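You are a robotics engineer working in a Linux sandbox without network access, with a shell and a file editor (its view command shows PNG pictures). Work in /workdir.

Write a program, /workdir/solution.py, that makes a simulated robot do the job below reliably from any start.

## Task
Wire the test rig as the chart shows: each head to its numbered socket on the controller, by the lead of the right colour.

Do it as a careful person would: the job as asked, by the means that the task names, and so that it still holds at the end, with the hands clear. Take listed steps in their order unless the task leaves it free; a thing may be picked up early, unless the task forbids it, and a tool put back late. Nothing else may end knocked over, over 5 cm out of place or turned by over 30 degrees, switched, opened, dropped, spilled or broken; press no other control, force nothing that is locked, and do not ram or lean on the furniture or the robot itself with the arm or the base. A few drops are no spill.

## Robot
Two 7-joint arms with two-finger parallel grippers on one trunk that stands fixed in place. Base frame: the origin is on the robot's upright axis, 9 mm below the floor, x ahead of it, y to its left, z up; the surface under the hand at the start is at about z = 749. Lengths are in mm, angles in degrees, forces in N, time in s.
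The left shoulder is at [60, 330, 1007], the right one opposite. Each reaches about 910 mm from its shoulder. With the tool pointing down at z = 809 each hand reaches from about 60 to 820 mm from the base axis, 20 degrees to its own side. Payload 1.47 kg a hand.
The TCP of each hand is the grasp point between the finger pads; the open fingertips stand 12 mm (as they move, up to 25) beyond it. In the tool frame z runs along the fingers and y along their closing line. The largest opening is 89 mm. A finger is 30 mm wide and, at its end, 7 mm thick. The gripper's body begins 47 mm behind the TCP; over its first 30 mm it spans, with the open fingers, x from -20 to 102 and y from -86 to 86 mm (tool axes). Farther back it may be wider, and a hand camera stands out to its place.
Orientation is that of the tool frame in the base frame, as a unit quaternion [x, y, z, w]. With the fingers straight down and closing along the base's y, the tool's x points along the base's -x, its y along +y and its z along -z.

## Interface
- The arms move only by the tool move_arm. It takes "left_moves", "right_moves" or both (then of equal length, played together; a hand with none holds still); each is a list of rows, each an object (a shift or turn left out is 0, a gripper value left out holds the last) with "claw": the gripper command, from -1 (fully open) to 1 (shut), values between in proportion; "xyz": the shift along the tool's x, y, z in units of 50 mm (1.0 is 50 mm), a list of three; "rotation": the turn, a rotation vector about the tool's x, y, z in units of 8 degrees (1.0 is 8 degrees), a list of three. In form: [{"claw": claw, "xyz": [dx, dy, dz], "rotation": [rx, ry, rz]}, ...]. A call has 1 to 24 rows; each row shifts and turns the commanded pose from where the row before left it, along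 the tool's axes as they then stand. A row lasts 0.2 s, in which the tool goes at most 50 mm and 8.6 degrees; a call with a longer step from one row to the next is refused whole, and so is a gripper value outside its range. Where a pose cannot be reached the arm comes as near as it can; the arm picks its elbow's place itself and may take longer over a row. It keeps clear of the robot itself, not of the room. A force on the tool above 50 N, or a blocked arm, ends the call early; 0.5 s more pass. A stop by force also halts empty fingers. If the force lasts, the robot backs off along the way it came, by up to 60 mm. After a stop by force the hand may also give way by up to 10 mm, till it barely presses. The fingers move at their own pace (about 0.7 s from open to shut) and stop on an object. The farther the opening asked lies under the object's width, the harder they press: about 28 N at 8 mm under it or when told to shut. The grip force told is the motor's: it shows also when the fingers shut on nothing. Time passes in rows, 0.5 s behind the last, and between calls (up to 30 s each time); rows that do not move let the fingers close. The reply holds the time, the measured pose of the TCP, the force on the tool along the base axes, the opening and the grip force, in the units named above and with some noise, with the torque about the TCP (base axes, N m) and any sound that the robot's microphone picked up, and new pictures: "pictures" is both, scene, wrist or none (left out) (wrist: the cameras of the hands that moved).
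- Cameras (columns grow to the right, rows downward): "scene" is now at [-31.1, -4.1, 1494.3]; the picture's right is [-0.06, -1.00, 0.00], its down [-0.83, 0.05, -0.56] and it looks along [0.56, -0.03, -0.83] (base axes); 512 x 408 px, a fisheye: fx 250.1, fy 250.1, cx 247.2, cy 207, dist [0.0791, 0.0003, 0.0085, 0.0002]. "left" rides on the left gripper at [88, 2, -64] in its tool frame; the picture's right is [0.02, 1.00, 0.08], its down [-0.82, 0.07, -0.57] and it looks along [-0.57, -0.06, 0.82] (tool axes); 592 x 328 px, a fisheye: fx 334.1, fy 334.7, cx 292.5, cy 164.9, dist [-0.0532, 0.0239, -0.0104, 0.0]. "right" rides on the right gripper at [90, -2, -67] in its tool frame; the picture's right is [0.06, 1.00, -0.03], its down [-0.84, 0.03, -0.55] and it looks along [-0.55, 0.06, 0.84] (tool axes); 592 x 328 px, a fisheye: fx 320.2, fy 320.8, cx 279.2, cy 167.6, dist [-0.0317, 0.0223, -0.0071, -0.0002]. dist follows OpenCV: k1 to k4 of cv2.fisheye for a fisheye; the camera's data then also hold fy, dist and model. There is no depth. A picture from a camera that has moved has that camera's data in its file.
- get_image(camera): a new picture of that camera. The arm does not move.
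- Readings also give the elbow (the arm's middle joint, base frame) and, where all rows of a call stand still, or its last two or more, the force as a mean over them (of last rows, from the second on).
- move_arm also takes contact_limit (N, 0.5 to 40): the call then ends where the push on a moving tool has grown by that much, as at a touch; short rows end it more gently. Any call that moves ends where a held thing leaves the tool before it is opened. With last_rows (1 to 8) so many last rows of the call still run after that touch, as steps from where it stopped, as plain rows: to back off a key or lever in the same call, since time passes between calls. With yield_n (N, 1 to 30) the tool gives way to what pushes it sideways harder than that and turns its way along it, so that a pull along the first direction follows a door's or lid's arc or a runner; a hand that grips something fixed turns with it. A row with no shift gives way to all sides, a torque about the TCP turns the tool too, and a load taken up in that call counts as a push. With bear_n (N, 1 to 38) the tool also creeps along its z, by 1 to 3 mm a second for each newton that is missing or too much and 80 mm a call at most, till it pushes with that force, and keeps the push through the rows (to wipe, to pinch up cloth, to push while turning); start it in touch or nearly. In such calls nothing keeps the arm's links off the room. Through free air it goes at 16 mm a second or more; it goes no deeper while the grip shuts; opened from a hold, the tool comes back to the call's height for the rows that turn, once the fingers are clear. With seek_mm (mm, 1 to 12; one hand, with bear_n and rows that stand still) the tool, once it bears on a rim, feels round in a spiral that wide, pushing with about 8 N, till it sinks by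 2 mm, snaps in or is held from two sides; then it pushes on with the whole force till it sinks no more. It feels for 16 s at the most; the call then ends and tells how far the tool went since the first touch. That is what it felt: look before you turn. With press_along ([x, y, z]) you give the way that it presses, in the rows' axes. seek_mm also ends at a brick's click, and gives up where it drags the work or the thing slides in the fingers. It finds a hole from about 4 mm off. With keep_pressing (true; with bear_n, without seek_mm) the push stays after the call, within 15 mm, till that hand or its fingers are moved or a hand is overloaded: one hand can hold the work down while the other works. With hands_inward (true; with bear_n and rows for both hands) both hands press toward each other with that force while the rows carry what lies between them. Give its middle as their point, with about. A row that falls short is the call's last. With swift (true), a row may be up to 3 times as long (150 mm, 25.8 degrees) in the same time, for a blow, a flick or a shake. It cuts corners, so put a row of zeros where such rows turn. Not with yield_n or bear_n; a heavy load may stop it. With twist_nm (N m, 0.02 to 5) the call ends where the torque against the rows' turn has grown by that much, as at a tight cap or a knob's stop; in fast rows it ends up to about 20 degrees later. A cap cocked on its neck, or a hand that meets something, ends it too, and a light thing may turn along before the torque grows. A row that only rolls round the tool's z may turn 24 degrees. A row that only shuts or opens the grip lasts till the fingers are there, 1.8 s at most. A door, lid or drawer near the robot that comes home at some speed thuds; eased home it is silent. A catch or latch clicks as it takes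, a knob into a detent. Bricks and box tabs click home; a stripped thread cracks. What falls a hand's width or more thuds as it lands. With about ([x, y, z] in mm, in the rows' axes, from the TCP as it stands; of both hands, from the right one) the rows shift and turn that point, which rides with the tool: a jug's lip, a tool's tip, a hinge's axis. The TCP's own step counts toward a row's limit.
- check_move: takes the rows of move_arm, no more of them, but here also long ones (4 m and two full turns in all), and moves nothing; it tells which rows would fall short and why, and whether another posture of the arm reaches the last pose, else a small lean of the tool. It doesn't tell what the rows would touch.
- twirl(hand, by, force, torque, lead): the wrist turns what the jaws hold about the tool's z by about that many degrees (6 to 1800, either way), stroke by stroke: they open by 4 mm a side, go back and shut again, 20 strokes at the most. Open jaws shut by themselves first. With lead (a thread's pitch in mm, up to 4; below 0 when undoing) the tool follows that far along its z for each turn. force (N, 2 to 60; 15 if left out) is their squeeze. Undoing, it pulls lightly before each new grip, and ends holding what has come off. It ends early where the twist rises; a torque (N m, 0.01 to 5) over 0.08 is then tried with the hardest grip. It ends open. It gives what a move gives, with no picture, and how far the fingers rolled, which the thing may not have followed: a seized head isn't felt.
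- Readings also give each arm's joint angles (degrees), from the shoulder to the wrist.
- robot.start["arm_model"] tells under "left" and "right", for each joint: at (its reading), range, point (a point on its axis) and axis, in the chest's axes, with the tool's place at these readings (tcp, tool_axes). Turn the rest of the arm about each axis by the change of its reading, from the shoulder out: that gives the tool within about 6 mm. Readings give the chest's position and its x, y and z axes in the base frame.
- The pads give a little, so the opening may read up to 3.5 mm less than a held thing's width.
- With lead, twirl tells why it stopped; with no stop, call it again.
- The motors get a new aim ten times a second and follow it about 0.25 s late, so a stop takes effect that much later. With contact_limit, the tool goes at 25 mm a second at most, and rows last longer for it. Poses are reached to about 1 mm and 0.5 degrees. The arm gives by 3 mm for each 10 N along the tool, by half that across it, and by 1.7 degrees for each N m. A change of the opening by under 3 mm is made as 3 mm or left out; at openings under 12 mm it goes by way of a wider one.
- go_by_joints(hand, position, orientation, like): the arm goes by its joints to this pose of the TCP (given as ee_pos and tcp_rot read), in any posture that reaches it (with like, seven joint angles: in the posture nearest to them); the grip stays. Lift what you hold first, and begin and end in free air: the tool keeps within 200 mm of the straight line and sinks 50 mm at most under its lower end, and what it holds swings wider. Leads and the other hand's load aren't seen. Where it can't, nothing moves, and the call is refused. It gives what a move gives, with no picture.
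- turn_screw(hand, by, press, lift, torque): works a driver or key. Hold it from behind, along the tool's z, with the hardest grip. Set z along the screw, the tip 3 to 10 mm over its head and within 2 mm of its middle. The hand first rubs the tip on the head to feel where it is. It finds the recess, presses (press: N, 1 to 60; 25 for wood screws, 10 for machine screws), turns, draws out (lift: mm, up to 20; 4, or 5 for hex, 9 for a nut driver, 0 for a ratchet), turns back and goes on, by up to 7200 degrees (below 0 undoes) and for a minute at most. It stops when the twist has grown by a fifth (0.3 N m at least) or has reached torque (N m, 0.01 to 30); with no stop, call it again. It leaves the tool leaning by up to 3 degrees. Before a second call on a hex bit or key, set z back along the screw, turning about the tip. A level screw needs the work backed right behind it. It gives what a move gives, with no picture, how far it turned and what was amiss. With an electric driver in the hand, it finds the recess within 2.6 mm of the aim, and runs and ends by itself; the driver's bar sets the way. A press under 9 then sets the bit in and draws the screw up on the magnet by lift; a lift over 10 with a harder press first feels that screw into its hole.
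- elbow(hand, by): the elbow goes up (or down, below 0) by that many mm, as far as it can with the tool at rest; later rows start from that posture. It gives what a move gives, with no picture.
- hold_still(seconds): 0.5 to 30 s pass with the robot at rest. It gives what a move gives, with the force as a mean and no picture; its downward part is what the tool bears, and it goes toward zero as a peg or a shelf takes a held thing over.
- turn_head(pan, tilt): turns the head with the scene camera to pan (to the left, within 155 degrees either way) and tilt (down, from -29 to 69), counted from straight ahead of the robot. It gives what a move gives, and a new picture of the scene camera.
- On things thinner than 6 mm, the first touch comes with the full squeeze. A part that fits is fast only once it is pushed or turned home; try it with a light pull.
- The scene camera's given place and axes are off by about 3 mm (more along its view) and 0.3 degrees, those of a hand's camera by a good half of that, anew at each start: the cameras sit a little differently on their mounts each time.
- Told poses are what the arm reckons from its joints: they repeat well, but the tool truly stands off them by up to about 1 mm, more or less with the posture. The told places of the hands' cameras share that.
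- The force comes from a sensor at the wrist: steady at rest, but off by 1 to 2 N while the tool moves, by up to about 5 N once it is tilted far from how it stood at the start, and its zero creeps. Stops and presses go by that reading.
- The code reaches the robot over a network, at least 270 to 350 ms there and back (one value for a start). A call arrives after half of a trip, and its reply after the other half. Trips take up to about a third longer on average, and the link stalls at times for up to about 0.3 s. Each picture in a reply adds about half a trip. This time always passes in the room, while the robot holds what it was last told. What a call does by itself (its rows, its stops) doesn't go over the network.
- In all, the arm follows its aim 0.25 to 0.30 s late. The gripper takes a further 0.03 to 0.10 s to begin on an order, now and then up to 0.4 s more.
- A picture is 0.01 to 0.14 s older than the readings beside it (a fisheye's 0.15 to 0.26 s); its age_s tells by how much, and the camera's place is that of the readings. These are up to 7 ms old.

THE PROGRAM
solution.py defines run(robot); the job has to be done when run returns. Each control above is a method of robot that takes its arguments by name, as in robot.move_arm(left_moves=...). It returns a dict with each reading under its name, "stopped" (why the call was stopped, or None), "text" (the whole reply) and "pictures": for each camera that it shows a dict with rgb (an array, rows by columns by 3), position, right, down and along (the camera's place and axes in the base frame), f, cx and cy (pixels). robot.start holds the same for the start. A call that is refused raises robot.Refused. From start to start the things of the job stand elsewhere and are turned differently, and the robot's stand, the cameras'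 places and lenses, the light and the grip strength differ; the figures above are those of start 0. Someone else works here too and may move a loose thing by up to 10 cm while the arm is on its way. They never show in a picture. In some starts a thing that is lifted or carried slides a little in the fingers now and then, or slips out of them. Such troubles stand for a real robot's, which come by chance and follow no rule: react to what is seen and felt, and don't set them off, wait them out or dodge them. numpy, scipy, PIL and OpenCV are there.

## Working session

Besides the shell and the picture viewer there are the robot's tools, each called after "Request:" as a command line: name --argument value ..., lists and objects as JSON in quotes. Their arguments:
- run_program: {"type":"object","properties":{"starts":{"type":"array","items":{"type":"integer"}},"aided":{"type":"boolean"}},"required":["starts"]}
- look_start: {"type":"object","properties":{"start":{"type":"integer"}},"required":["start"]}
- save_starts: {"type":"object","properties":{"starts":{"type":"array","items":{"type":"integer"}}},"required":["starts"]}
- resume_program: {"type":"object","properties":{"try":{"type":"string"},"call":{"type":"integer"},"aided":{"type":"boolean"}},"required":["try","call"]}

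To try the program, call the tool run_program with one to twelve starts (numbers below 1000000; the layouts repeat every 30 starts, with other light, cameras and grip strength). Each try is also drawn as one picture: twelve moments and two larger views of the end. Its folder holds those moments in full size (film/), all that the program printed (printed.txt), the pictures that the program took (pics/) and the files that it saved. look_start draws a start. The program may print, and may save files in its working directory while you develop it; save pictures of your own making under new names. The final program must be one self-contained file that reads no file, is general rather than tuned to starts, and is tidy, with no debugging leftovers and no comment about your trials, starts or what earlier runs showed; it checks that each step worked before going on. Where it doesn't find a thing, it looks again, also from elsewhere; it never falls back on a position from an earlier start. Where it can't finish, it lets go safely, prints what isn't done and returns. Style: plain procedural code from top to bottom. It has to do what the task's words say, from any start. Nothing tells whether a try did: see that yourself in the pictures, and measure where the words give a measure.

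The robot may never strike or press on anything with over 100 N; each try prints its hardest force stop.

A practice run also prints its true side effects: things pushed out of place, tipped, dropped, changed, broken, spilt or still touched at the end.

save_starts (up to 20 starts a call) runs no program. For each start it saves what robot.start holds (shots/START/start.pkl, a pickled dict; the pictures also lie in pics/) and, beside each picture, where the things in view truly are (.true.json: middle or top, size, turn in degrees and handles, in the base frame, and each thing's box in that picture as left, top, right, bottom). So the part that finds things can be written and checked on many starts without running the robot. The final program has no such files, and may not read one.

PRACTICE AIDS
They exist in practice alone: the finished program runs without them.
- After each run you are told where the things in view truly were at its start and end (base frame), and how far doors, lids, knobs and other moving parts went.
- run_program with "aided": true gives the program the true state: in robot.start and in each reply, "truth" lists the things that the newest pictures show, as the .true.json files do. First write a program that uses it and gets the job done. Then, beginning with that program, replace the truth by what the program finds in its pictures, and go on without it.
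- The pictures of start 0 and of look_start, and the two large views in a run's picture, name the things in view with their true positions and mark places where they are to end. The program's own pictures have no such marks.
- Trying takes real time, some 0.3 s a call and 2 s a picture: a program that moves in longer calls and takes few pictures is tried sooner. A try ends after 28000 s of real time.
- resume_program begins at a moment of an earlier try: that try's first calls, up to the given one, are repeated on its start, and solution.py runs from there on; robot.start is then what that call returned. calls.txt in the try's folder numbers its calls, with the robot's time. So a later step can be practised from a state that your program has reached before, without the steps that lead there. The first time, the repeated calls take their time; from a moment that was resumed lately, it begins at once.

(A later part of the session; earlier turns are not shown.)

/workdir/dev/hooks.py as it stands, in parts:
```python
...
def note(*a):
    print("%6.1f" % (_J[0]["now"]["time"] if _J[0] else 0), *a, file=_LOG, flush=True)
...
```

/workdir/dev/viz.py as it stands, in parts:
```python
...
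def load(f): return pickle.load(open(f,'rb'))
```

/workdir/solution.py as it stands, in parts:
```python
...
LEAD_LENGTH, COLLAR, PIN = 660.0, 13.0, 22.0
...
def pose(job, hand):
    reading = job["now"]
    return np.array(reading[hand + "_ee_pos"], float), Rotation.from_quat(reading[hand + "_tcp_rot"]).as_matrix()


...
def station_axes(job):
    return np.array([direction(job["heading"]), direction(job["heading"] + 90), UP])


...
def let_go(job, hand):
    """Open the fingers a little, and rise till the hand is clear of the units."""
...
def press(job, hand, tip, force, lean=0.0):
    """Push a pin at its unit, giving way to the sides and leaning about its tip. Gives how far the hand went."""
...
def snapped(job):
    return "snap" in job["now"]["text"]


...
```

Request:
run_program --starts '[25,56,57,29,30,31,35,36,38,45,50,58]' --aided true

```text
start 25: the program ran to its end; ended at 1531 s after 565 calls; force stops 0; side effects: none; picture: runs/025_start25/film.png
truly, at the start (base frame, mm): blue lead middle [448.0, 31.0, 745.0]; blue plug middle [389.0, 355.0, 748.0], turned 9.0 degrees; blue plug middle [492.0, -294.0, 748.0], turned -176.0 degrees; red lead middle [323.0, 218.0, 744.0]; red plug middle [266.0, 533.0, 748.0], turned 15.0 degrees; red plug middle [338.0, -74.0, 748.0], turned -111.0 degrees; green lead middle [475.0, 174.0, 744.0]; green plug middle [417.0, 498.0, 748.0], turned -170.0 degrees; green plug middle [532.0, -151.0, 748.0], turned 10.0 degrees; yellow lead middle [478.0, 78.0, 745.0]; yellow plug middle [487.0, 397.0, 748.0], turned -174.0 degrees; yellow plug middle [439.0, -233.0, 748.0], turned 155.0 degrees; white lead middle [416.0, 120.0, 744.0]; white plug middle [367.0, 417.0, 748.0], turned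 -123.0 degrees; white plug middle [413.0, -203.0, 748.0], turned 7.0 degrees
truly, at the end (base frame, mm): blue lead middle [427.0, 201.0, 769.0]; blue plug middle [504.0, 449.0, 835.0], turned 109.0 degrees; blue plug middle [539.0, 2.0, 801.0], turned 88.0 degrees; red lead middle [419.0, 141.0, 782.0]; red plug middle [509.0, 388.0, 835.0], turned 46.0 degrees; red plug middle [548.0, -107.0, 802.0], turned -94.0 degrees; green lead middle [408.0, 126.0, 769.0]; green plug middle [513.0, 326.0, 835.0], turned -71.0 degrees; green plug middle [535.0, 56.0, 801.0], turned -85.0 degrees; yellow lead middle [447.0, 30.0, 767.0]; yellow plug middle [518.0, 265.0, 835.0], turned 84.0 degrees; yellow plug middle [552.0, -161.0, 802.0], turned -112.0 degrees; white lead middle [408.0, 21.0, 770.0]; white plug middle [523.0, 204.0, 835.0], turned 83.0 degrees; white plug middle [543.0, -53.0, 801.0], turned -97.0 degrees; cold cap middle [354.0, 794.0, 748.0], turned -132.0 degrees

start 56: the program ran to its end; ended at 1383 s after 525 calls; force stops 0; side effects: none; picture: runs/025_start56/film.png
truly, at the start (base frame, mm): blue lead middle [490.0, 135.0, 742.0]; blue plug middle [451.0, 442.0, 745.0], turned -18.0 degrees; blue plug middle [550.0, -160.0, 745.0], turned -137.0 degrees; red lead middle [381.0, 319.0, 742.0]; red plug middle [311.0, 608.0, 745.0], turned -131.0 degrees; red plug middle [415.0, 33.0, 745.0], turned -4.0 degrees; green lead middle [447.0, 147.0, 744.0]; green plug middle [499.0, 438.0, 745.0], turned 166.0 degrees; green plug middle [439.0, -150.0, 745.0], turned -34.0 degrees; yellow lead middle [342.0, 124.0, 741.0]; yellow plug middle [291.0, 423.0, 745.0], turned -123.0 degrees; yellow plug middle [357.0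, -195.0, 745.0], turned 179.0 degrees; white lead middle [414.0, 276.0, 743.0]; white plug middle [391.0, 568.0, 745.0], turned 171.0 degrees; white plug middle [480.0, -27.0, 745.0], turned 10.0 degrees
truly, at the end (base frame, mm): blue lead middle [430.0, 276.0, 765.0]; blue plug middle [511.0, 520.0, 832.0], turned -73.0 degrees; blue plug middle [549.0, 74.0, 798.0], turned -176.0 degrees; red lead middle [438.0, 199.0, 776.0]; red plug middle [517.0, 459.0, 832.0], turned 87.0 degrees; red plug middle [558.0, -33.0, 798.0], turned 110.0 degrees; green lead middle [441.0, 255.0, 766.0]; green plug middle [522.0, 399.0, 832.0], turned 95.0 degrees; green plug middle [545.0, 128.0, 799.0], turned 84.0 degrees; yellow lead middle [437.0, 123.0, 773.0]; yellow plug middle [527.0, 339.0, 832.0], turned -62.0 degrees; yellow plug middle [563.0, -87.0, 799.0], turned -90.0 degrees; white lead middle [419.0, 148.0, 765.0]; white plug middle [532.0, 278.0, 833.0], turned 89.0 degrees; white plug middle [554.0, 21.0, 798.0], turned -87.0 degrees; thumb nut middle [309.0, 860.0, 745.0], turned -83.0 degrees

start 57: the program ran to its end; ended at 1322 s after 500 calls; force stops 0; side effects: none; picture: runs/025_start57/film.png
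truly, at the start (base frame, mm): blue lead middle [466.0, -90.0, 737.0]; blue plug middle [399.0, 209.0, 740.0], turned -157.0 degrees; blue plug middle [498.0, -369.0, 740.0], turned -58.0 degrees; red lead middle [307.0, -84.0, 736.0]; red plug middle [298.0, 234.0, 740.0], turned -164.0 degrees; red plug middle [270.0, -375.0, 740.0], turned -123.0 degrees; green lead middle [442.0, 86.0, 738.0]; green plug middle [509.0, 398.0, 740.0], turned 163.0 degrees; green plug middle [418.0, -231.0, 740.0], turned -162.0 degrees; yellow lead middle [365.0, -36.0, 736.0]; yellow plug middle [371.0, 277.0, 740.0], turned -9.0 degrees; yellow plug middle [305.0, -323.0, 740.0], turned 162.0 degrees; white lead middle [440.0, -14.0, 736.0]; white plug middle [437.0, 315.0, 740.0], turned -179.0 degrees; white plug middle [445.0, -343.0, 740.0], turned 1.0 degrees
truly, at the end (base frame, mm): blue lead middle [419.0, 96.0, 760.0]; blue plug middle [521.0, 341.0, 825.0], turned 67.0 degrees; blue plug middle [532.0, -105.0, 793.0], turned -88.0 degrees; red lead middle [419.0, 45.0, 770.0]; red plug middle [523.0, 281.0, 825.0], turned 43.0 degrees; red plug middle [534.0, -210.0, 792.0], turned 114.0 degrees; green lead middle [417.0, 33.0, 760.0]; green plug middle [524.0, 222.0, 825.0], turned 91.0 degrees; green plug middle [530.0, -52.0, 792.0], turned 105.0 degrees; yellow lead middle [418.0, -16.0, 764.0]; yellow plug middle [525.0, 164.0, 825.0], turned 72.0 degrees; yellow plug middle [535.0, -263.0, 792.0], turned -103.0 degrees; white lead middle [421.0, -77.0, 761.0]; white plug middle [527.0, 103.0, 825.0], turned 82.0 degrees; white plug middle [533.0, -158.0, 792.0], turned -96.0 degrees; thumb nut middle [368.0, 655.0, 740.0], turned -50.0 degrees

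start 29: the program ran to its end; ended at 2061 s after 744 calls; force stops 0; side effects: none; picture: runs/025_start29/film.png
truly, at the start (base frame, mm): blue lead middle [544.0, -39.0, 740.0]; blue plug middle [512.0, 270.0, 741.0], turned -153.0 degrees; blue plug middle [512.0, -319.0, 741.0], turned 172.0 degrees; red lead middle [319.0, 140.0, 737.0]; red plug middle [268.0, 448.0, 741.0], turned 36.0 degrees; red plug middle [352.0, -166.0, 741.0], turned -136.0 degrees; green lead middle [508.0, -55.0, 739.0]; green plug middle [458.0, 269.0, 741.0], turned -170.0 degrees; green plug middle [561.0, -377.0, 741.0], turned 9.0 degrees; yellow lead middle [403.0, -33.0, 738.0]; yellow plug middle [371.0, 273.0, 741.0], turned -129.0 degrees; yellow plug middle [420.0, -355.0, 741.0], turned 22.0 degrees; white lead middle [421.0, 90.0, 737.0]; white plug middle [420.0, 402.0, 741.0], turned -30.0 degrees; white plug middle [453.0, -200.0, 741.0], turned -120.0 degrees
truly, at the end (base frame, mm): blue lead middle [433.0, 97.0, 771.0]; blue plug middle [535.0, 338.0, 823.0], turned 87.0 degrees; blue plug middle [554.0, -105.0, 791.0], turned -68.0 degrees; red lead middle [433.0, 34.0, 774.0]; red plug middle [537.0, 281.0, 823.0], turned 48.0 degrees; red plug middle [558.0, -206.0, 791.0], turned -104.0 degrees; green lead middle [424.0, 31.0, 766.0]; green plug middle [540.0, 224.0, 823.0], turned 78.0 degrees; green plug middle [552.0, -54.0, 792.0], turned -91.0 degrees; yellow lead middle [432.0, -48.0, 768.0]; yellow plug middle [542.0, 166.0, 823.0], turned -87.0 degrees; yellow plug middle [560.0, -257.0, 791.0], turned -78.0 degrees; white lead middle [449.0, -68.0, 764.0]; white plug middle [545.0, 109.0, 823.0], turned -74.0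 degrees; white plug middle [556.0, -156.0, 791.0], turned 90.0 degrees; thumb nut middle [395.0, 658.0, 741.0], turned -101.0 degrees

start 30: the program ran to its end; ended at 1406 s after 527 calls; force stops 0; side effects: none; picture: runs/025_start30/film.png
truly, at the start (base frame, mm): blue lead middle [502.0, -119.0, 752.0]; blue plug middle [575.0, 196.0, 756.0], turned 166.0 degrees; blue plug middle [387.0, -391.0, 756.0], turned -70.0 degrees; red lead middle [408.0, 73.0, 752.0]; red plug middle [379.0, 374.0, 756.0], turned -132.0 degrees; red plug middle [335.0, -227.0, 756.0], turned 169.0 degrees; green lead middle [520.0, -33.0, 753.0]; green plug middle [574.0, 269.0, 756.0], turned 159.0 degrees; green plug middle [552.0, -353.0, 756.0], turned 0.0 degrees; yellow lead middle [494.0, -15.0, 753.0]; yellow plug middle [493.0, 271.0, 756.0], turned -62.0 degrees; yellow plug middle [526.0, -327.0, 756.0], turned -33.0 degrees; white lead middle [342.0, -52.0, 753.0]; white plug middle [330.0, 262.0, 756.0], turned -161.0 degrees; white plug middle [354.0, -370.0, 756.0], turned 3.0 degrees
truly, at the end (base frame, mm): blue lead middle [466.0, 84.0, 775.0]; blue plug middle [577.0, 316.0, 842.0], turned -15.0 degrees; blue plug middle [560.0, -131.0, 808.0], turned -97.0 degrees; red lead middle [461.0, 16.0, 781.0]; red plug middle [575.0, 256.0, 842.0], turned 74.0 degrees; red plug middle [556.0, -238.0, 808.0], turned -102.0 degrees; green lead middle [423.0, 39.0, 778.0]; green plug middle [573.0, 195.0, 842.0], turned 87.0 degrees; green plug middle [562.0, -77.0, 808.0], turned -96.0 degrees; yellow lead middle [450.0, -90.0, 778.0]; yellow plug middle [570.0, 135.0, 842.0], turned -85.0 degrees; yellow plug middle [554.0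, -292.0, 808.0], turned -93.0 degrees; white lead middle [408.0, -40.0, 780.0]; white plug middle [568.0, 75.0, 842.0], turned 68.0 degrees; white plug middle [558.0, -184.0, 809.0], turned -98.0 degrees; thumb nut middle [378.0, 692.0, 755.0], turned -137.0 degrees

start 31: the program ran to its end; ended at 1416 s after 521 calls; force stops 0; side effects: none; picture: runs/025_start31/film.png
truly, at the start (base frame, mm): blue lead middle [529.0, 43.0, 753.0]; blue plug middle [489.0, 369.0, 756.0], turned -172.0 degrees; blue plug middle [569.0, -284.0, 756.0], turned 4.0 degrees; red lead middle [337.0, 193.0, 754.0]; red plug middle [321.0, 504.0, 756.0], turned -30.0 degrees; red plug middle [317.0, -94.0, 756.0], turned -45.0 degrees; green lead middle [397.0, 86.0, 752.0]; green plug middle [389.0, 404.0, 756.0], turned -28.0 degrees; green plug middle [525.0, -195.0, 756.0], turned -113.0 degrees; yellow lead middle [332.0, 112.0, 753.0]; yellow plug middle [306.0, 438.0, 756.0], turned 174.0 degrees; yellow plug middle [357.0, -215.0, 756.0], turned 5.0 degrees; white lead middle [508.0, 201.0, 755.0]; white plug middle [506.0, 483.0, 756.0], turned 172.0 degrees; white plug middle [513.0, -89.0, 756.0], turned -11.0 degrees
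truly, at the end (base frame, mm): blue lead middle [420.0, 169.0, 779.0]; blue plug middle [507.0, 410.0, 838.0], turned 68.0 degrees; blue plug middle [551.0, -32.0, 806.0], turned -85.0 degrees; red lead middle [428.0, 102.0, 788.0]; red plug middle [512.0, 353.0, 838.0], turned -70.0 degrees; red plug middle [561.0, -134.0, 807.0], turned 102.0 degrees; green lead middle [419.0, 93.0, 777.0]; green plug middle [518.0, 295.0, 838.0], turned -70.0 degrees; green plug middle [546.0, 19.0, 806.0], turned -86.0 degrees; yellow lead middle [427.0, 13.0, 789.0]; yellow plug middle [524.0, 237.0, 838.0], turned 81.0 degrees; yellow plug middle [567.0, -185.0, 807.0], turned -92.0 degrees; white lead middle [409.0, 22.0, 778.0]; white plug middle [530.0, 180.0, 838.0], turned -58.0 degrees; white plug middle [556.0, -83.0, 806.0], turned -79.0 degrees; cold cap middle [379.0, 746.0, 756.0], turned -43.0 degrees

start 35: the program ran to its end; ended at 1318 s after 484 calls; force stops 0; side effects: none; picture: runs/025_start35/film.png
truly, at the start (base frame, mm): blue lead middle [424.0, 133.0, 734.0]; blue plug middle [337.0, 445.0, 738.0], turned 13.0 degrees; blue plug middle [414.0, -184.0, 738.0], turned -24.0 degrees; red lead middle [248.0, 160.0, 734.0]; red plug middle [265.0, 470.0, 737.0], turned -24.0 degrees; red plug middle [277.0, -127.0, 738.0], turned -112.0 degrees; green lead middle [498.0, 43.0, 734.0]; green plug middle [494.0, 364.0, 737.0], turned -178.0 degrees; green plug middle [531.0, -233.0, 738.0], turned 61.0 degrees; yellow lead middle [338.0, 35.0, 734.0]; yellow plug middle [300.0, 355.0, 737.0], turned 3.0 degrees; yellow plug middle [373.0, -267.0, 737.0], turned -133.0 degrees; white lead middle [446.0, 241.0, 734.0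]; white plug middle [391.0, 555.0, 737.0], turned -7.0 degrees; white plug middle [502.0, -77.0, 737.0], turned -161.0 degrees
truly, at the end (base frame, mm): blue lead middle [393.0, 205.0, 757.0]; blue plug middle [492.0, 442.0, 819.0], turned 23.0 degrees; blue plug middle [515.0, -1.0, 788.0], turned -104.0 degrees; red lead middle [397.0, 138.0, 761.0]; red plug middle [495.0, 384.0, 819.0], turned -72.0 degrees; red plug middle [520.0, -103.0, 788.0], turned -93.0 degrees; green lead middle [401.0, 121.0, 763.0]; green plug middle [497.0, 327.0, 819.0], turned 90.0 degrees; green plug middle [513.0, 50.0, 788.0], turned -107.0 degrees; yellow lead middle [385.0, 49.0, 759.0]; yellow plug middle [501.0, 270.0, 819.0], turned -74.0 degrees; yellow plug middle [523.0, -154.0, 788.0], turned -91.0 degrees; white lead middle [401.0, 21.0, 761.0]; white plug middle [504.0, 212.0, 819.0], turned -142.0 degrees; white plug middle [518.0, -52.0, 788.0], turned 112.0 degrees; thumb nut middle [343.0, 758.0, 737.0], turned -54.0 degrees

start 36: the program ran to its end; ended at 1581 s after 581 calls; force stops 0; side effects: none; picture: runs/025_start36/film.png
truly, at the start (base frame, mm): blue lead middle [400.0, 57.0, 736.0]; blue plug middle [436.0, 355.0, 740.0], turned -171.0 degrees; blue plug middle [424.0, -251.0, 740.0], turned -18.0 degrees; red lead middle [303.0, 78.0, 736.0]; red plug middle [362.0, 385.0, 740.0], turned 158.0 degrees; red plug middle [266.0, -240.0, 740.0], turned 171.0 degrees; green lead middle [532.0, 120.0, 736.0]; green plug middle [551.0, 419.0, 740.0], turned -8.0 degrees; green plug middle [478.0, -177.0, 740.0], turned -176.0 degrees; yellow lead middle [334.0, -40.0, 736.0]; yellow plug middle [372.0, 264.0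, 740.0], turned 171.0 degrees; yellow plug middle [294.0, -349.0, 740.0], turned -7.0 degrees; white lead middle [523.0, 202.0, 737.0]; white plug middle [586.0, 513.0, 740.0], turned -165.0 degrees; white plug middle [515.0, -121.0, 740.0], turned 4.0 degrees
truly, at the end (base frame, mm): blue lead middle [451.0, 156.0, 761.0]; blue plug middle [573.0, 387.0, 823.0], turned 73.0 degrees; blue plug middle [532.0, -56.0, 791.0], turned 82.0 degrees; red lead middle [441.0, 90.0, 773.0]; red plug middle [567.0, 329.0, 824.0], turned 45.0 degrees; red plug middle [522.0, -160.0, 791.0], turned -102.0 degrees; green lead middle [451.0, 125.0, 760.0]; green plug middle [562.0, 271.0, 824.0], turned -90.0 degrees; green plug middle [537.0, -4.0, 792.0], turned -93.0 degrees; yellow lead middle [414.0, -3.0, 760.0]; yellow plug middle [557.0, 212.0, 824.0], turned -2.0 degrees; yellow plug middle [517.0, -211.0, 791.0], turned -113.0 degrees; white lead middle [416.0, -8.0, 762.0]; white plug middle [551.0, 154.0, 824.0], turned -107.0 degrees; white plug middle [527.0, -108.0, 792.0], turned -92.0 degrees; thumb nut middle [447.0, 698.0, 740.0], turned -59.0 degrees

start 38: the program ran to its end; ended at 2481 s after 928 calls; force stops 0; side effects: none; picture: runs/025_start38/film.png
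truly, at the start (base frame, mm): blue lead middle [548.0, -41.0, 738.0]; blue plug middle [478.0, 254.0, 740.0], turned -13.0 degrees; blue plug middle [603.0, -354.0, 739.0], turned -22.0 degrees; red lead middle [390.0, 17.0, 736.0]; red plug middle [398.0, 326.0, 739.0], turned -36.0 degrees; red plug middle [409.0, -302.0, 740.0], turned 4.0 degrees; green lead middle [528.0, 128.0, 738.0]; green plug middle [522.0, 457.0, 739.0], turned 0.0 degrees; green plug middle [582.0, -193.0, 740.0], turned -144.0 degrees; yellow lead middle [369.0, 24.0, 736.0]; yellow plug middle [459.0, 310.0, 739.0], turned 158.0 degrees; yellow plug middle [370.0, -277.0, 739.0], turned -149.0 degrees; white lead middle [532.0, 56.0, 737.0]; white plug middle [559.0, 347.0, 739.0], turned -140.0 degrees; white plug middle [478.0, -240.0, 740.0], turned -78.0 degrees
truly, at the end (base frame, mm): blue lead middle [527.0, 146.0, 806.0]; blue plug middle [616.0, 406.0, 822.0], turned -91.0 degrees; blue plug middle [589.0, -37.0, 790.0], turned -112.0 degrees; red lead middle [493.0, 108.0, 763.0]; red plug middle [612.0, 349.0, 822.0], turned -77.0 degrees; red plug middle [583.0, -139.0, 790.0], turned -108.0 degrees; green lead middle [532.0, 96.0, 793.0]; green plug middle [609.0, 291.0, 822.0], turned 78.0 degrees; green plug middle [592.0, 15.0, 790.0], turned -103.0 degrees; yellow lead middle [476.0, 49.0, 771.0]; yellow plug middle [605.0, 233.0, 822.0], turned -83.0 degrees; yellow plug middle [580.0, -190.0, 790.0], turned -95.0 degrees; white lead middle [497.0, 94.0, 768.0]; white plug middle [601.0, 177.0, 822.0], turned 84.0 degrees; white plug middle [586.0, -87.0, 790.0], turned 86.0 degrees; thumb nut middle [450.0, 732.0, 740.0], turned -65.0 degrees

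start 45: the program ran to its end; ended at 1984 s after 743 calls; force stops 5, the hardest at 80 N; side effects: none; picture: runs/025_start45/film.png
truly, at the start (base frame, mm): blue lead middle [377.0, 78.0, 743.0]; blue plug middle [409.0, 393.0, 745.0], turned 177.0 degrees; blue plug middle [383.0, -209.0, 745.0], turned 18.0 degrees; red lead middle [300.0, 190.0, 741.0]; red plug middle [279.0, 489.0, 745.0], turned -26.0 degrees; red plug middle [298.0, -100.0, 745.0], turned -153.0 degrees; green lead middle [459.0, 127.0, 741.0]; green plug middle [458.0, 407.0, 745.0], turned -140.0 degrees; green plug middle [552.0, -149.0, 745.0], turned 14.0 degrees; yellow lead middle [393.0, 162.0, 743.0]; yellow plug middle [348.0, 459.0, 745.0], turned -129.0 degrees; yellow plug middle [472.0, -149.0, 745.0], turned -170.0 degrees; white lead middle [405.0, 211.0, 742.0]; white plug middle [399.0, 540.0, 745.0], turned 1.0 degrees; white plug middle [408.0, -117.0, 745.0], turned 179.0 degrees
truly, at the end (base frame, mm): blue lead middle [397.0, 310.0, 772.0]; blue plug middle [493.0, 519.0, 831.0], turned -75.0 degrees; blue plug middle [526.0, 74.0, 798.0], turned 99.0 degrees; red lead middle [408.0, 202.0, 770.0]; red plug middle [497.0, 459.0, 831.0], turned -74.0 degrees; red plug middle [533.0, -33.0, 798.0], turned -95.0 degrees; green lead middle [385.0, 251.0, 765.0]; green plug middle [502.0, 399.0, 831.0], turned -81.0 degrees; green plug middle [522.0, 127.0, 798.0], turned 96.0 degrees; yellow lead middle [410.0, 127.0, 764.0]; yellow plug middle [506.0, 339.0, 831.0], turned 91.0 degrees; yellow plug middle [538.0, -86.0, 798.0], turned -88.0 degrees; white lead middle [404.0, 213.0, 774.0]; white plug middle [510.0, 279.0, 830.0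], turned 93.0 degrees; white plug middle [530.0, 21.0, 798.0], turned 104.0 degrees; thumb nut middle [292.0, 823.0, 744.0], turned -85.0 degrees

start 50: the program ran to its end; ended at 1714 s after 625 calls; force stops 0; side effects: none; picture: runs/025_start50/film.png
truly, at the start (base frame, mm): blue lead middle [563.0, 137.0, 740.0]; blue plug middle [566.0, 439.0, 742.0], turned 6.0 degrees; blue plug middle [549.0, -151.0, 742.0], turned 27.0 degrees; red lead middle [430.0, -11.0, 739.0]; red plug middle [354.0, 274.0, 742.0], turned -14.0 degrees; red plug middle [409.0, -309.0, 742.0], turned 172.0 degrees; green lead middle [558.0, -38.0, 739.0]; green plug middle [520.0, 268.0, 742.0], turned -13.0 degrees; green plug middle [630.0, -313.0, 742.0], turned -110.0 degrees; yellow lead middle [542.0, 2.0, 739.0]; yellow plug middle [577.0, 281.0, 742.0], turned -159.0 degrees; yellow plug middle [504.0, -298.0, 742.0], turned 32.0 degrees; white lead middle [528.0, 97.0, 741.0]; white plug middle [539.0, 403.0, 742.0], turned -176.0 degrees; white plug middle [345.0, -74.0, 742.0], turned -94.0 degrees
truly, at the end (base frame, mm): blue lead middle [544.0, 144.0, 758.0]; blue plug middle [617.0, 378.0, 825.0], turned -84.0 degrees; blue plug middle [636.0, -66.0, 792.0], turned -107.0 degrees; red lead middle [524.0, 73.0, 767.0]; red plug middle [619.0, 319.0, 824.0], turned -73.0 degrees; red plug middle [640.0, -168.0, 792.0], turned -95.0 degrees; green lead middle [544.0, 41.0, 767.0]; green plug middle [622.0, 262.0, 824.0], turned -74.0 degrees; green plug middle [634.0, -16.0, 792.0], turned -104.0 degrees; yellow lead middle [537.0, -28.0, 762.0]; yellow plug middle [624.0, 205.0, 824.0], turned 91.0 degrees; yellow plug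 middle [643.0, -219.0, 792.0], turned -95.0 degrees; white lead middle [527.0, -43.0, 765.0]; white plug middle [627.0, 148.0, 824.0], turned 84.0 degrees; white plug middle [638.0, -117.0, 793.0], turned 91.0 degrees; thumb nut middle [487.0, 690.0, 743.0], turned -136.0 degrees

start 58: the program ran to its end; ended at 1356 s after 524 calls; force stops 0; side effects: none; picture: runs/025_start58/film.png
truly, at the start (base frame, mm): blue lead middle [549.0, -111.0, 734.0]; blue plug middle [525.0, 205.0, 738.0], turned -8.0 degrees; blue plug middle [544.0, -410.0, 738.0], turned -44.0 degrees; red lead middle [384.0, 74.0, 734.0]; red plug middle [377.0, 373.0, 738.0], turned 18.0 degrees; red plug middle [332.0, -220.0, 738.0], turned -7.0 degrees; green lead middle [512.0, -28.0, 734.0]; green plug middle [578.0, 272.0, 738.0], turned -177.0 degrees; green plug middle [528.0, -335.0, 738.0], turned -148.0 degrees; yellow lead middle [439.0, -137.0, 734.0]; yellow plug middle [429.0, 187.0, 738.0], turned -17.0 degrees; yellow plug middle [468.0, -460.0, 738.0], turned -162.0 degrees; white lead middle [470.0, 22.0, 734.0]; white plug middle [492.0, 350.0, 738.0], turned 176.0 degrees; white plug middle [449.0, -306.0, 738.0], turned -4.0 degrees
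truly, at the end (base frame, mm): blue lead middle [483.0, 96.0, 761.0]; blue plug middle [600.0, 319.0, 826.0], turned -92.0 degrees; blue plug middle [586.0, -130.0, 792.0], turned -89.0 degrees; red lead middle [485.0, 13.0, 771.0]; red plug middle [598.0, 257.0, 826.0], turned -61.0 degrees; red plug middle [583.0, -239.0, 792.0], turned -111.0 degrees; green lead middle [472.0, 38.0, 767.0]; green plug middle [596.0, 195.0, 826.0], turned 87.0 degrees; green plug middle [588.0, -75.0, 791.0], turned -91.0 degrees; yellow lead middle [462.0, -87.0, 761.0]; yellow plug middle [594.0, 133.0, 826.0], turned -75.0 degrees; yellow plug middle [581.0, -294.0, 792.0], turned -97.0 degrees; white lead middle [460.0, -81.0, 760.0]; white plug middle [593.0, 73.0, 826.0], turned -79.0 degrees; white plug middle [584.0, -185.0, 792.0], turned -90.0 degrees; cold cap middle [507.0, 657.0, 737.0], turned -60.0 degrees
```

```bash
cd /workdir; cp -r src src_v6; grep END runs/025_*/log.txt | sed 's/runs.025_start//; s/.log.txt.*END//' | tr '\n' ';'; echo; grep '!' runs/025_start45/log.txt | grep -v snap | cut -c1-210
```

```text
25 [] steps 17;29 [] steps 25;30 [] steps 16;31 [] steps 15;35 [] steps 14;36 [] steps 18;38 [] steps 31;45 [] steps 24;50 [] steps 21;56 [] steps 16;57 [] steps 15;58 [] steps 16;
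   0.0   ! wound [-53.1, -20.2, 35.2, 113.2, 11.6, 83.8, 159.2]
   7.0   ! unwound [40.1, -51.0, -49.9, 123.2, -32.4, 103.5, -154.3] None
 432.7     ! push_home ['stopped in row 10 (left hand): the force on the tool passed its limit at 80 N (the readings are from after the stop)']
 434.3     ! push_home ['stopped in row 3 (left hand): the force on the tool passed its limit at 62 N (the readings are from after the stop)']
 435.6     ! push_home ['stopped in row 3 (left hand): the force on the tool passed its limit at 70 N (the readings are from after the stop)']
 437.3     ! push_home ['stopped in row 5 (left hand): the force on the tool passed its limit at 68 N (the readings are from after the stop)']
 442.8     ! plug_in ["left hand out of reach, approached as far as the arm can: row 9 (row 9: the arm can't take that pose from this posture", 'stopped in row 9 (left hand): the force on the tool passed its li
1459.4     ! shift_lead ['stopped in row 3 (left hand): the force on the tool changed by as much as was asked']
1464.1     ! lay_down ['stopped in row 4 (left hand): the force on the tool changed by as much as was asked']
1759.1     ! touch_down ['stopped in row 5 (left hand): the force on the tool changed by as much as was asked']
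1773.4     ! shift_lead ['stopped in row 3 (left hand): the force on the tool changed by as much as was asked']
1779.3     ! lay_down ['stopped in row 4 (left hand): the force on the tool changed by as much as was asked']
```

```bash
cd /workdir && awk '$1>355 && $1<530' runs/025_start45/log.txt | grep -v -E 'plugs|survey_leads' | cut -c1-260; awk '$2>405 && $2<450' runs/025_start45/calls.txt | tr '\n' ';'; ls runs/025_start45/film
```

```text
 370.5 STEP ('left', 'yellow') plug seat [-164.  263.    7.] [138.   0.] 0 crowd 0.63
 384.0   pic 53 spot_again white plug [289.0, 416.0, 745.0] tilt 90 in tool [-20.6 -22.1 172.8]
 384.0 spot 1.0 [348.9 461.4 743.4 138.5   0. ]
 387.7   pic 54 spot_again yellow plug [349.0, 461.0, 746.0] tilt 94 in tool [-7.7 -0.8 86.7]
 387.7 spot 1.0 [346.7 461.8 743.4 139.7   0. ]
 387.7 crossed [348.3 460.4 746.3 140.1   4. ] over lying 2.9
 394.8 down 4.4
 397.6 grip 13.3 held [-7.6  0.8 23.9] angles [140.   -0.2  -0.3]
 416.2   pic 55 sight_socket yellow plug [482.0, 338.0, 833.0] tilt 95 in tool [-5.5  0.5 21.3]
 416.2 front hole [0.  0.  0.8] 0.0 [28.0, -1.6, -28.9, 139.4, -1.4, 40.2, -175.9]
 432.7     ! push_home ['stopped in row 10 (left hand): the force on the tool passed its limit at 80 N (the readings are from after the stop)']
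 434.3     ! push_home ['stopped in row 3 (left hand): the force on the tool passed its limit at 62 N (the readings are from after the stop)']
 435.6     ! push_home ['stopped in row 3 (left hand): the force on the tool passed its limit at 70 N (the readings are from after the stop)']
 437.3     ! push_home ['stopped in row 5 (left hand): the force on the tool passed its limit at 68 N (the readings are from after the stop)']
 440.2     ! push_home ['heard: snap']
 440.2 pushed 32 snap True lean 1.3
 440.2 home [ 7.   0.2 -3.7]
 442.8     ! plug_in ["left hand out of reach, approached as far as the arm can: row 9 (row 9: the arm can't take that pose from this posture", 'stopped in row 9 (left hand): the force on the tool passed its limit at 50 N (the readings are from after the stop)
 449.9   pic 56 do_step yellow plug [506.0, 339.0, 833.0] tilt 86 in tool [ 5.  -0.7 79. ]
 449.9 seated? ('left', 'yellow') 0.98 [ 0.8 -0.2] 1
 477.1 STEP ('left', 'green') plug seat [-99. 376.   7.] [14.  0.] 0 crowd 0.0
 491.2   pic 63 spot_again green plug [405.0, 577.0, 745.0] tilt 90 in tool [ -8.2 -96.6 172.5]
 491.2 spot 1.0 [404.5 575.6 743.4  11.5   0. ]
 494.8   pic 64 spot_again green plug [405.0, 577.0, 745.0] tilt 90 in tool [-9.1  0.9 87.9]
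 494.8 spot 1.0 [406.  577.  743.4  12.8   0. ]
 494.8 crossed [404.  576.6 746.5  12.3   2.5] over lying 3.1
 502.2 down 1.1
 505.0 grip 13.3 held [-7.6  0.  20.2] angles [13.  -0.1 -0.2]
 525.3   pic 65 sight_socket green plug [479.0, 398.0, 833.0] tilt 91 in tool [-7.   0.4 18.1]
 525.3 front hole [ 0.  -0.2  1. ] 0.0 [82.2, -36.8, -88.1, 135.6, -47.0, 54.9, -150.4]
155 410.4 s move_arm;156 414.5 s move_arm;157 416.2 s move_arm;158 418.3 s move_arm;159 421.1 s move_arm;160 424.1 s move_arm;161 426.9 s move_arm;162 429.8 s move_arm;163 432.7 s move_arm;164 434.3 s move_arm;165 435.6 s move_arm;166 437.3 s move_arm;167 440.2 s move_arm;168 442.8 s move_arm;169 445.2 s move_arm;170 446.3 s move_arm;171 449.9 s move_arm;00_0s.png
01_49s.png
02_93s.png
03_174s.png
04_284s.png
05_468s.png
06_650s.png
07_895s.png
08_1117s.png
09_1383s.png
10_1622s.png
11_1984s.png
```

```bash
cd /workdir && python3 - <<'EOF'
import re,glob,numpy as np
np.set_printoptions(precision=0,suppress=True,linewidth=200)
A={'left':[],'right':[]}
for f in sorted(glob.glob('runs/0[12][159]_*/log.txt')):
    for blk in open(f).read().split(' STEP ')[1:]:
        m=re.search(r'(\S+) front hole .* 0\.0 (\[[^\]]*,[^\]]*\])',blk)
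        if not m: continue
        h='left' if blk.startswith("('left") else 'right';q=np.array(eval(m[2]));A[h].append(q)
        if q[6]<-169 or abs(q[2])>150 or abs(q[0])>150 or q[5]<28:
            p=re.search(r'pushed (\d+) snap (\w+)',blk)
            print(f[5:-8],m[1],blk[:18].split(')')[0],q,p and p.groups(),'FORCE' if 'passed its limit' in blk else '')
for h in A: print(h,len(A[h]));print(np.percentile(A[h],[0,2,50,98,100],axis=0))
EOF
```

```text
019_start1 480.0 ('left', 'green' [  19.    1.  -14.  136.   -0.   41. -169.] ('14', 'True') 
019_start1 695.5 ('left', 'red' [  77.   -2.  -80.  138.   -3.   41. -175.] ('20', 'True') 
019_start1 2165.8 ('right', 'yellow' [  20.   16.   -4.  122.    1.   41. -170.] ('20', 'True') 
019_start11 617.5 ('left', 'white' [  66.   16.  -51.  124.   17.   46. -170.] ('20', 'True') 
019_start11 718.7 ('left', 'yellow' [  51.    9.  -42.  129.    9.   43. -171.] ('20', 'True') 
019_start11 1231.8 ('right', 'yellow' [  31.   21.  -14.  116.    7.   42. -173.] ('20', 'True') 
019_start12 554.7 ('left', 'green' [  -6.   29.   16.  100.   -9.   51. -173.] ('20', 'True') 
019_start12 812.0 ('left', 'red' [ -28.   33.   35.  100.  -24.   53. -170.] ('26', 'True') 
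019_start12 1483.4 ('right', 'white' [ 156.  -45. -124.  102.  -45.   57. -124.] ('20', 'True') 
019_start12 1575.7 ('right', 'red' [  47.   30.  -33.  110.   22.   45. -171.] ('20', 'True') 
019_start16 1038.9 ('left', 'white' [-152.  -41.  161.   78.   14.   61. -176.] ('20', 'True') 
019_start16 1484.5 ('left', 'green' [-164.  -38.  168.   82.   -3.   59. -175.] ('20', 'True') 
019_start16 1585.0 ('left', 'white' [-153.  -41.  162.   78.   13.   60. -175.] ('20', 'True') 
019_start16 1926.5 ('left', 'yellow' [-167.  -38.  174.   82.    4.   58. -176.] ('14', 'False') 
019_start18 474.2 ('left', 'blue' [  55.   -7.  -63.  143.  -11.   39. -175.] ('14', 'True') 
019_start18 1520.7 ('right', 'green' [ 154.  -67.  -97.  109.  -72.   77. -105.] ('14', 'True') 
019_start20 499.3 ('left', 'red' [  -7.   19.    9.  114.   -4.   46. -174.] ('26', 'True') 
019_start20 1173.6 ('right', 'red' [  33.   31.  -18.  104.   12.   46. -175.] ('14', 'True') 
019_start20 1440.4 ('right', 'yellow' [  10.   28.    1.  107.   -1.   44. -171.] ('20', 'True') 
019_start5 330.0 ('left', 'green' [  60.   -1.  -59.  141.   -2.   38. -175.] ('14', 'True') 
019_start5 517.7 ('left', 'yellow' [  76.    1.  -67.  140.    1.   38. -169.] ('20', 'True') 
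019_start5 608.9 ('left', 'red' [  79.   -9.  -87.  141.  -14.   39. -174.] ('20', 'True') 
019_start7 157.3 ('left', 'green' [  16.    8.  -16.  130.    3.   41. -176.] ('26', 'True') 
019_start7 439.9 ('left', 'yellow' [  50.   12.  -43.  128.   12.   42. -175.] ('14', 'True') 
019_start9 252.6 ('left', 'blue' [   4.   26.    6.  104.   -4.   48. -175.] ('20', 'True') 
021_start13 493.3 ('left', 'green' [ -12.   26.   21.  102.  -12.   52. -172.] ('26', 'True') 
021_start13 680.3 ('left', 'blue' [ -47.   39.   52.   97.  -35.   60. -170.] ('20', 'True') 
021_start13 1007.8 ('right', 'blue' [ 163.  -54. -118.   90.  -51.   67. -119.] ('20', 'True') 
021_start13 1098.1 ('right', 'white' [ 155.  -48. -119.   99.  -49.   62. -122.] ('20', 'True') 
021_start14 652.0 ('left', 'white' [  68.   23.  -48.  119.   22.   46. -170.] ('20', 'True') 
021_start14 911.6 ('left', 'yellow' [  65.   18.  -51.  125.   20.   43. -175.] ('20', 'True') 
021_start14 1156.1 ('right', 'yellow' [  18.   18.   -6.  122.    3.   39. -173.] ('20', 'True') 
021_start17 420.9 ('left', 'blue' [  96.   -5.  -97.  138.   -8.   40. -173.] ('20', 'True') 
021_start17 513.2 ('left', 'green' [  73.    7.  -58.  134.    9.   41. -169.] ('14', 'True') 
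021_start17 699.8 ('left', 'red' [  64.    2.  -57.  137.    2.   40. -172.] ('14', 'True') 
021_start17 1224.9 ('right', 'white' [  65.   18.  -45.  128.   20.   40. -176.] ('20', 'True') 
021_start17 1501.0 ('right', 'red' [  46.   13.  -31.  131.   11.   36. -176.] ('20', 'True') 
021_start19 491.3 ('left', 'red' [  51.   -4.  -49.  142.   -6.   39. -170.] ('20', 'True') 
021_start19 579.0 ('left', 'blue' [  62.   -8.  -68.  142.  -11.   40. -175.] ('14', 'True') 
021_start21 473.5 ('left', 'green' [  48.   14.  -40.  126.   12.   43. -175.] ('20', 'True') 
021_start21 659.3 ('left', 'red' [  13.    9.  -13.  128.    3.   42. -176.] ('14', 'True') 
021_start21 1683.8 ('right', 'green' [ 168.  -53. -120.   94.  -51.   63. -123.] ('26', 'True') 
021_start21 1949.2 ('right', 'blue' [ 158.  -52. -117.  100.  -54.   61. -126.] ('14', 'False') 
021_start21 2125.3 ('right', 'blue' [ 160.  -48. -120.  100.  -49.   60. -128.] ('14', 'True') 
021_start23 480.1 ('left', 'green' [  64.    8.  -54.  133.   10.   41. -176.] ('20', 'True') 
021_start24 510.3 ('left', 'blue' [  49.   -3.  -48.  139.   -3.   42. -176.] ('26', 'True') 
021_start33 947.9 ('left', 'red' [  -0.   15.   -1.  118.    0.   45. -176.] ('20', 'True') 
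021_start33 2003.9 ('right', 'white' [-134.  -37.  152.   95.   21.   51. -176.] ('20', 'True') 
021_start40 636.1 ('left', 'yellow' [-142.  -23.  146.  112.    3.   48. -176.] ('20', 'True') 
021_start46 316.9 ('left', 'white' [ 156.  -60. -115.   74.  -54.   76. -143.] ('20', 'True') 
021_start46 575.6 ('left', 'yellow' [ 150.  -55. -119.   78.  -50.   73. -149.] ('14', 'False') 
021_start48 1368.2 ('right', 'blue' [ 154.  -37. -117.  118.  -45.   51. -122.] ('26', 'True') 
021_start48 1643.3 ('right', 'white' [  70.   20.  -44.  126.   21.   40. -173.] ('14', 'True') 
025_start25 602.2 ('left', 'green' [  64.   -0.  -63.  138.   -1.   41. -174.] ('26', 'True') 
025_start25 792.5 ('left', 'red' [  82.   -7.  -89.  137.  -11.   42. -175.] ('29', 'True') 
025_start29 585.4 ('left', 'green' [  66.   13.  -53.  130.   15.   42. -176.] ('26', 'True') 
025_start29 1105.0 ('right', 'green' [ 153.  -51. -111.  109.  -56.   62. -116.] ('26', 'True') 
025_start29 1921.7 ('right', 'blue' [  63.   26.  -39.  118.   23.   42. -172.] ('26', 'True') 
025_start29 2017.6 ('right', 'white' [  55.   21.  -35.  123.   18.   39. -174.] ('26', 'True') 
025_start30 509.0 ('left', 'yellow' [  61.   20.  -42.  116.   16.   49. -172.] ('20', 'True') 
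025_start30 597.1 ('left', 'red' [  19.   11.  -11.  123.    3.   45. -176.] ('26', 'True') 
025_start30 1358.4 ('right', 'green' [  72.   31.  -48.  111.   29.   49. -169.] ('26', 'True') 
025_start31 409.9 ('left', 'green' [  53.    0.  -48.  136.    0.   43. -169.] ('20', 'True') 
025_start31 499.5 ('left', 'red' [  63.   -1.  -66.  138.   -2.   42. -176.] ('20', 'True') 
025_start31 845.6 ('right', 'green' [ 166.  -53. -113.   99.  -55.   66. -115.] ('20', 'True') 
025_start35 243.1 ('left', 'green' [  73.   -1.  -73.  141.   -2.   38. -175.] ('29', 'True') 
025_start35 643.0 ('left', 'yellow' [  66.    2.  -57.  139.    2.   39. -170.] ('26', 'True') 
025_start36 745.1 ('left', 'white' [  59.   17.  -40.  122.   15.   44. -175.] ('29', 'True') 
025_start36 1113.5 ('right', 'white' [ 151.  -31. -120.  122.  -39.   47. -120.] ('26', 'True') 
025_start38 1579.9 ('right', 'red' [  58.   28.  -39.  115.   24.   44. -171.] ('26', 'True') 
025_start38 1666.1 ('right', 'yellow' [  52.   25.  -38.  119.   22.   42. -176.] ('26', 'True') 
025_start45 416.2 ('left', 'yellow' [  28.   -2.  -29.  139.   -1.   40. -176.] ('32', 'True') FORCE
025_start50 333.3 ('left', 'green' [  21.   21.  -15.  112.    7.   46. -175.] ('26', 'True') 
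025_start50 1301.4 ('right', 'white' [  41.   34.  -23.  101.   16.   47. -172.] ('20', 'True') 
025_start50 1491.2 ('right', 'red' [  32.   30.  -17.  104.   11.   46. -174.] ('26', 'True') 
025_start50 1580.6 ('right', 'yellow' [  20.   28.  -10.  107.    6.   44. -176.] ('26', 'True') 
025_start57 565.9 ('left', 'green' [  64.    8.  -50.  133.    9.   41. -171.] ('26', 'True') 
025_start57 753.0 ('left', 'red' [  52.    4.  -45.  136.    4.   40. -176.] ('26', 'True') 
025_start57 915.9 ('right', 'blue' [ 153.  -30. -123.  121.  -37.   46. -128.] ('20', 'True') 
025_start58 483.2 ('left', 'red' [  13.   16.   -5.  118.    2.   44. -175.] ('26', 'True') 
left 185
[[-167.  -96. -120.   74.  -84.   38. -176.]
 [-145.  -61. -117.   78.  -65.   39. -176.]
 [  61.    2.  -48.  124.  -11.   47. -162.]
 [ 146.   56.  150.  142.   18.   76. -131.]
 [ 156.   64.  174.  143.   22.  106. -118.]]
right 171
[[-134.  -95. -139.   67.  -89.   34. -176.]
 [ -30.  -60. -123.   70.  -67.   37. -176.]
 [  46.   23.  -20.  112.   -6.   48. -148.]
 [ 159.   50.   42.  134.   30.   71. -113.]
 [ 168.   54.  152.  143.   31.  100. -105.]]
```

```bash
cd /workdir && cat > dev/exp12.py <<'EOF'

def run(robot):
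    d = pickle.load(open("/workdir/runs/025_start45/w055_left_sight_socket.pkl", "rb"))
    job = dict(d["job"], robot=robot, now=robot.start); _J[0] = job
    hand = "left"; tip = np.array([-7.6 - PIN, 0, 23.9]); p0 = pose(job, hand)[0]; S = station_axes(job)
    def show(tag):
        r = job["now"]; note(tag, (pose(job, hand)[0] - p0) @ S.T, np.array(r["left_ft_force"]) @ S.T, np.array(r["left_joint angles"]), np.array(r["left_elbow"]).round())
    show("start")
    for f, lean in ((6, 0), (14, 0), (20, 0), (26, 0), (29, 0), (29, 5)):
        press(job, hand, tip, f, lean); show(f)
        if snapped(job) or job["now"]["stopped"]: break
    press(job, hand, tip, 1); show(1)
    let_go(job, hand); show("up")
    for by in (-15, -15, -15, -15):
        job["now"] = robot.elbow(hand=hand, by=by); show(by)
    print(job["now"]["text"][-400:])
EOF
cat src/p*.py dev/hooks.py dev/exp12.py > solution.py
```

```text
(no output)
```

Request:
resume_program --try "025_start45" --call 158

```text
start 45: the program ran to its end; ended at 448 s after 13 calls; force stops 0; side effects: none; picture: runs/026_start45/film.png
truly, at the start (base frame, mm): blue lead middle [377.0, 78.0, 743.0]; blue plug middle [409.0, 393.0, 745.0], turned 177.0 degrees; blue plug middle [383.0, -209.0, 745.0], turned 18.0 degrees; red lead middle [300.0, 190.0, 741.0]; red plug middle [279.0, 489.0, 745.0], turned -26.0 degrees; red plug middle [298.0, -100.0, 745.0], turned -153.0 degrees; green lead middle [459.0, 127.0, 741.0]; green plug middle [458.0, 407.0, 745.0], turned -140.0 degrees; green plug middle [552.0, -149.0, 745.0], turned 14.0 degrees; yellow lead middle [393.0, 162.0, 743.0]; yellow plug middle [348.0, 459.0, 745.0], turned -129.0 degrees; yellow plug middle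 [472.0, -149.0, 745.0], turned -170.0 degrees; white lead middle [405.0, 211.0, 742.0]; white plug middle [399.0, 540.0, 745.0], turned 1.0 degrees; white plug middle [408.0, -117.0, 745.0], turned 179.0 degrees
truly, at the end (base frame, mm): blue lead middle [317.0, 274.0, 747.0]; blue plug middle [281.0, 587.0, 747.0], turned -25.0 degrees; blue plug middle [370.0, -34.0, 745.0], turned -8.0 degrees; red lead middle [300.0, 190.0, 741.0]; red plug middle [279.0, 489.0, 745.0], turned -26.0 degrees; red plug middle [299.0, -99.0, 745.0], turned -152.0 degrees; green lead middle [316.0, 292.0, 744.0]; green plug middle [405.0, 577.0, 745.0], turned -77.0 degrees; green plug middle [314.0, -19.0, 745.0], turned 4.0 degrees; yellow lead middle [416.0, 157.0, 756.0]; yellow plug middle [506.0, 339.0, 830.0], turned 73.0 degrees; yellow plug middle [468.0, -149.0, 745.0], turned -166.0 degrees; white lead middle [341.0, 194.0, 744.0]; white plug middle [289.0, 416.0, 745.0], turned -51.0 degrees; white plug middle [403.0, -90.0, 745.0], turned 176.0 degrees
1.8, 1075.7]
right_tcp_rot: [0.467, 0.884, 0.002, -0.001]
right_ft_force: [0.4, -0.3, -0.1]
right_moment: [0.02, 0.06, -0.01]
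right_opening: 0.0
right_finger_force: 22.6
right_joint angles: [36.5, -28.5, -10.7, 125.4, -5.0, 82.6, -96.7]
right_elbow: [-9.9, -394.0, 1288.9]
chest position: [0.1, -0.1, 1006.9]
chest axes: [[1.0, 0.0, 0.0], [0.0, 1.0, 0.0], [0.0, 0.0, 1.0]]
head pan, tilt: [3.1, 44.9]
```

```bash
cd /workdir && cut -c1-200 runs/026_start45/log.txt; cat runs/026_start45/printed.txt
```

```text
 418.3 start [0. 0. 0.] [-0.7  0.2 -0.5] [  95.1   -6.3  -95.9  136.5   -9.7   41.9 -169.2] [ 115.  363. 1298.]
 421.1 6 [ 5.8  0.1 -1.6] [-5.7  0.6 -0.7] [ 101.8   -9.9 -102.3  134.8  -14.4   43.2 -165.8] [ 123.  379. 1294.]
 424.1 14 [ 9.7  0.4 -4. ] [-15.6   0.9  -0.2] [ 104.8  -11.9 -105.2  133.9  -17.3   43.5 -163.7] [ 128.  388. 1291.]
 426.9 20 [10.   0.7 -5. ] [-19.1   1.   -2.8] [ 101.3  -10.3 -102.2  136.   -15.9   40.  -165.1] [ 123.  382. 1293.]
 429.8 26 [ 9.9  0.9 -5.8] [-28.2   1.1  -1. ] [  93.7   -7.   -95.1  139.4  -13.    34.3 -167.2] [ 115.  367. 1297.]
 432.7     ! run ['heard: snap']
 432.7 29 [14.5  0.9 -6.8] [-14.2  -1.9 -16.3] [  80.3   -6.9  -82.6  143.6  -15.1   26.  -165.8] [ 107.  367. 1299.]
 435.6 1 [12.2  0.5 -9. ] [-12.4   0.5   5.9] [  66.3   -7.7  -71.2  150.   -29.4   13.9 -154.3] [  96.  371. 1300.]
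 442.9 up [ 4.   0.5 56.9] [-0.7  0.1 -0.1] [  53.2  -24.2  -55.1  147.   -39.7   32.6 -147.3] [  39.  430. 1287.]
 444.2 -15 [ 4.   0.4 56.8] [-0.7  0.1 -0.1] [  60.4  -28.9  -61.5  146.1  -47.3   36.3 -142. ] [  41.  457. 1276.]
 445.5 -15 [ 3.8  0.4 56.5] [-0.6  0.  -0.1] [  65.6  -33.8  -65.7  145.3  -53.5   40.4 -137.7] [  44.  482. 1262.]
 446.8 -15 [ 4.   0.3 56.8] [-0.5  0.1  0. ] [  69.6  -38.9  -68.3  144.6  -58.7   44.7 -134.3] [  47.  505. 1247.]
 448.0 -15 [ 3.8  0.2 56.6] [-0.6 -0.2 -0.1] [  72.8  -44.   -70.   144.   -63.3   49.3 -131.6] [  51.  527. 1230.]
1.8, 1075.7]
right_tcp_rot: [0.467, 0.884, 0.002, -0.001]
right_ft_force: [0.4, -0.3, -0.1]
right_moment: [0.02, 0.06, -0.01]
right_opening: 0.0
right_finger_force: 22.6
right_joint angles: [36.5, -28.5, -10.7, 125.4, -5.0, 82.6, -96.7]
right_elbow: [-9.9, -394.0, 1288.9]
chest position: [0.1, -0.1, 1006.9]
chest axes: [[1.0, 0.0, 0.0], [0.0, 1.0, 0.0], [0.0, 0.0, 1.0]]
head pan, tilt: [3.1, 44.9]
```

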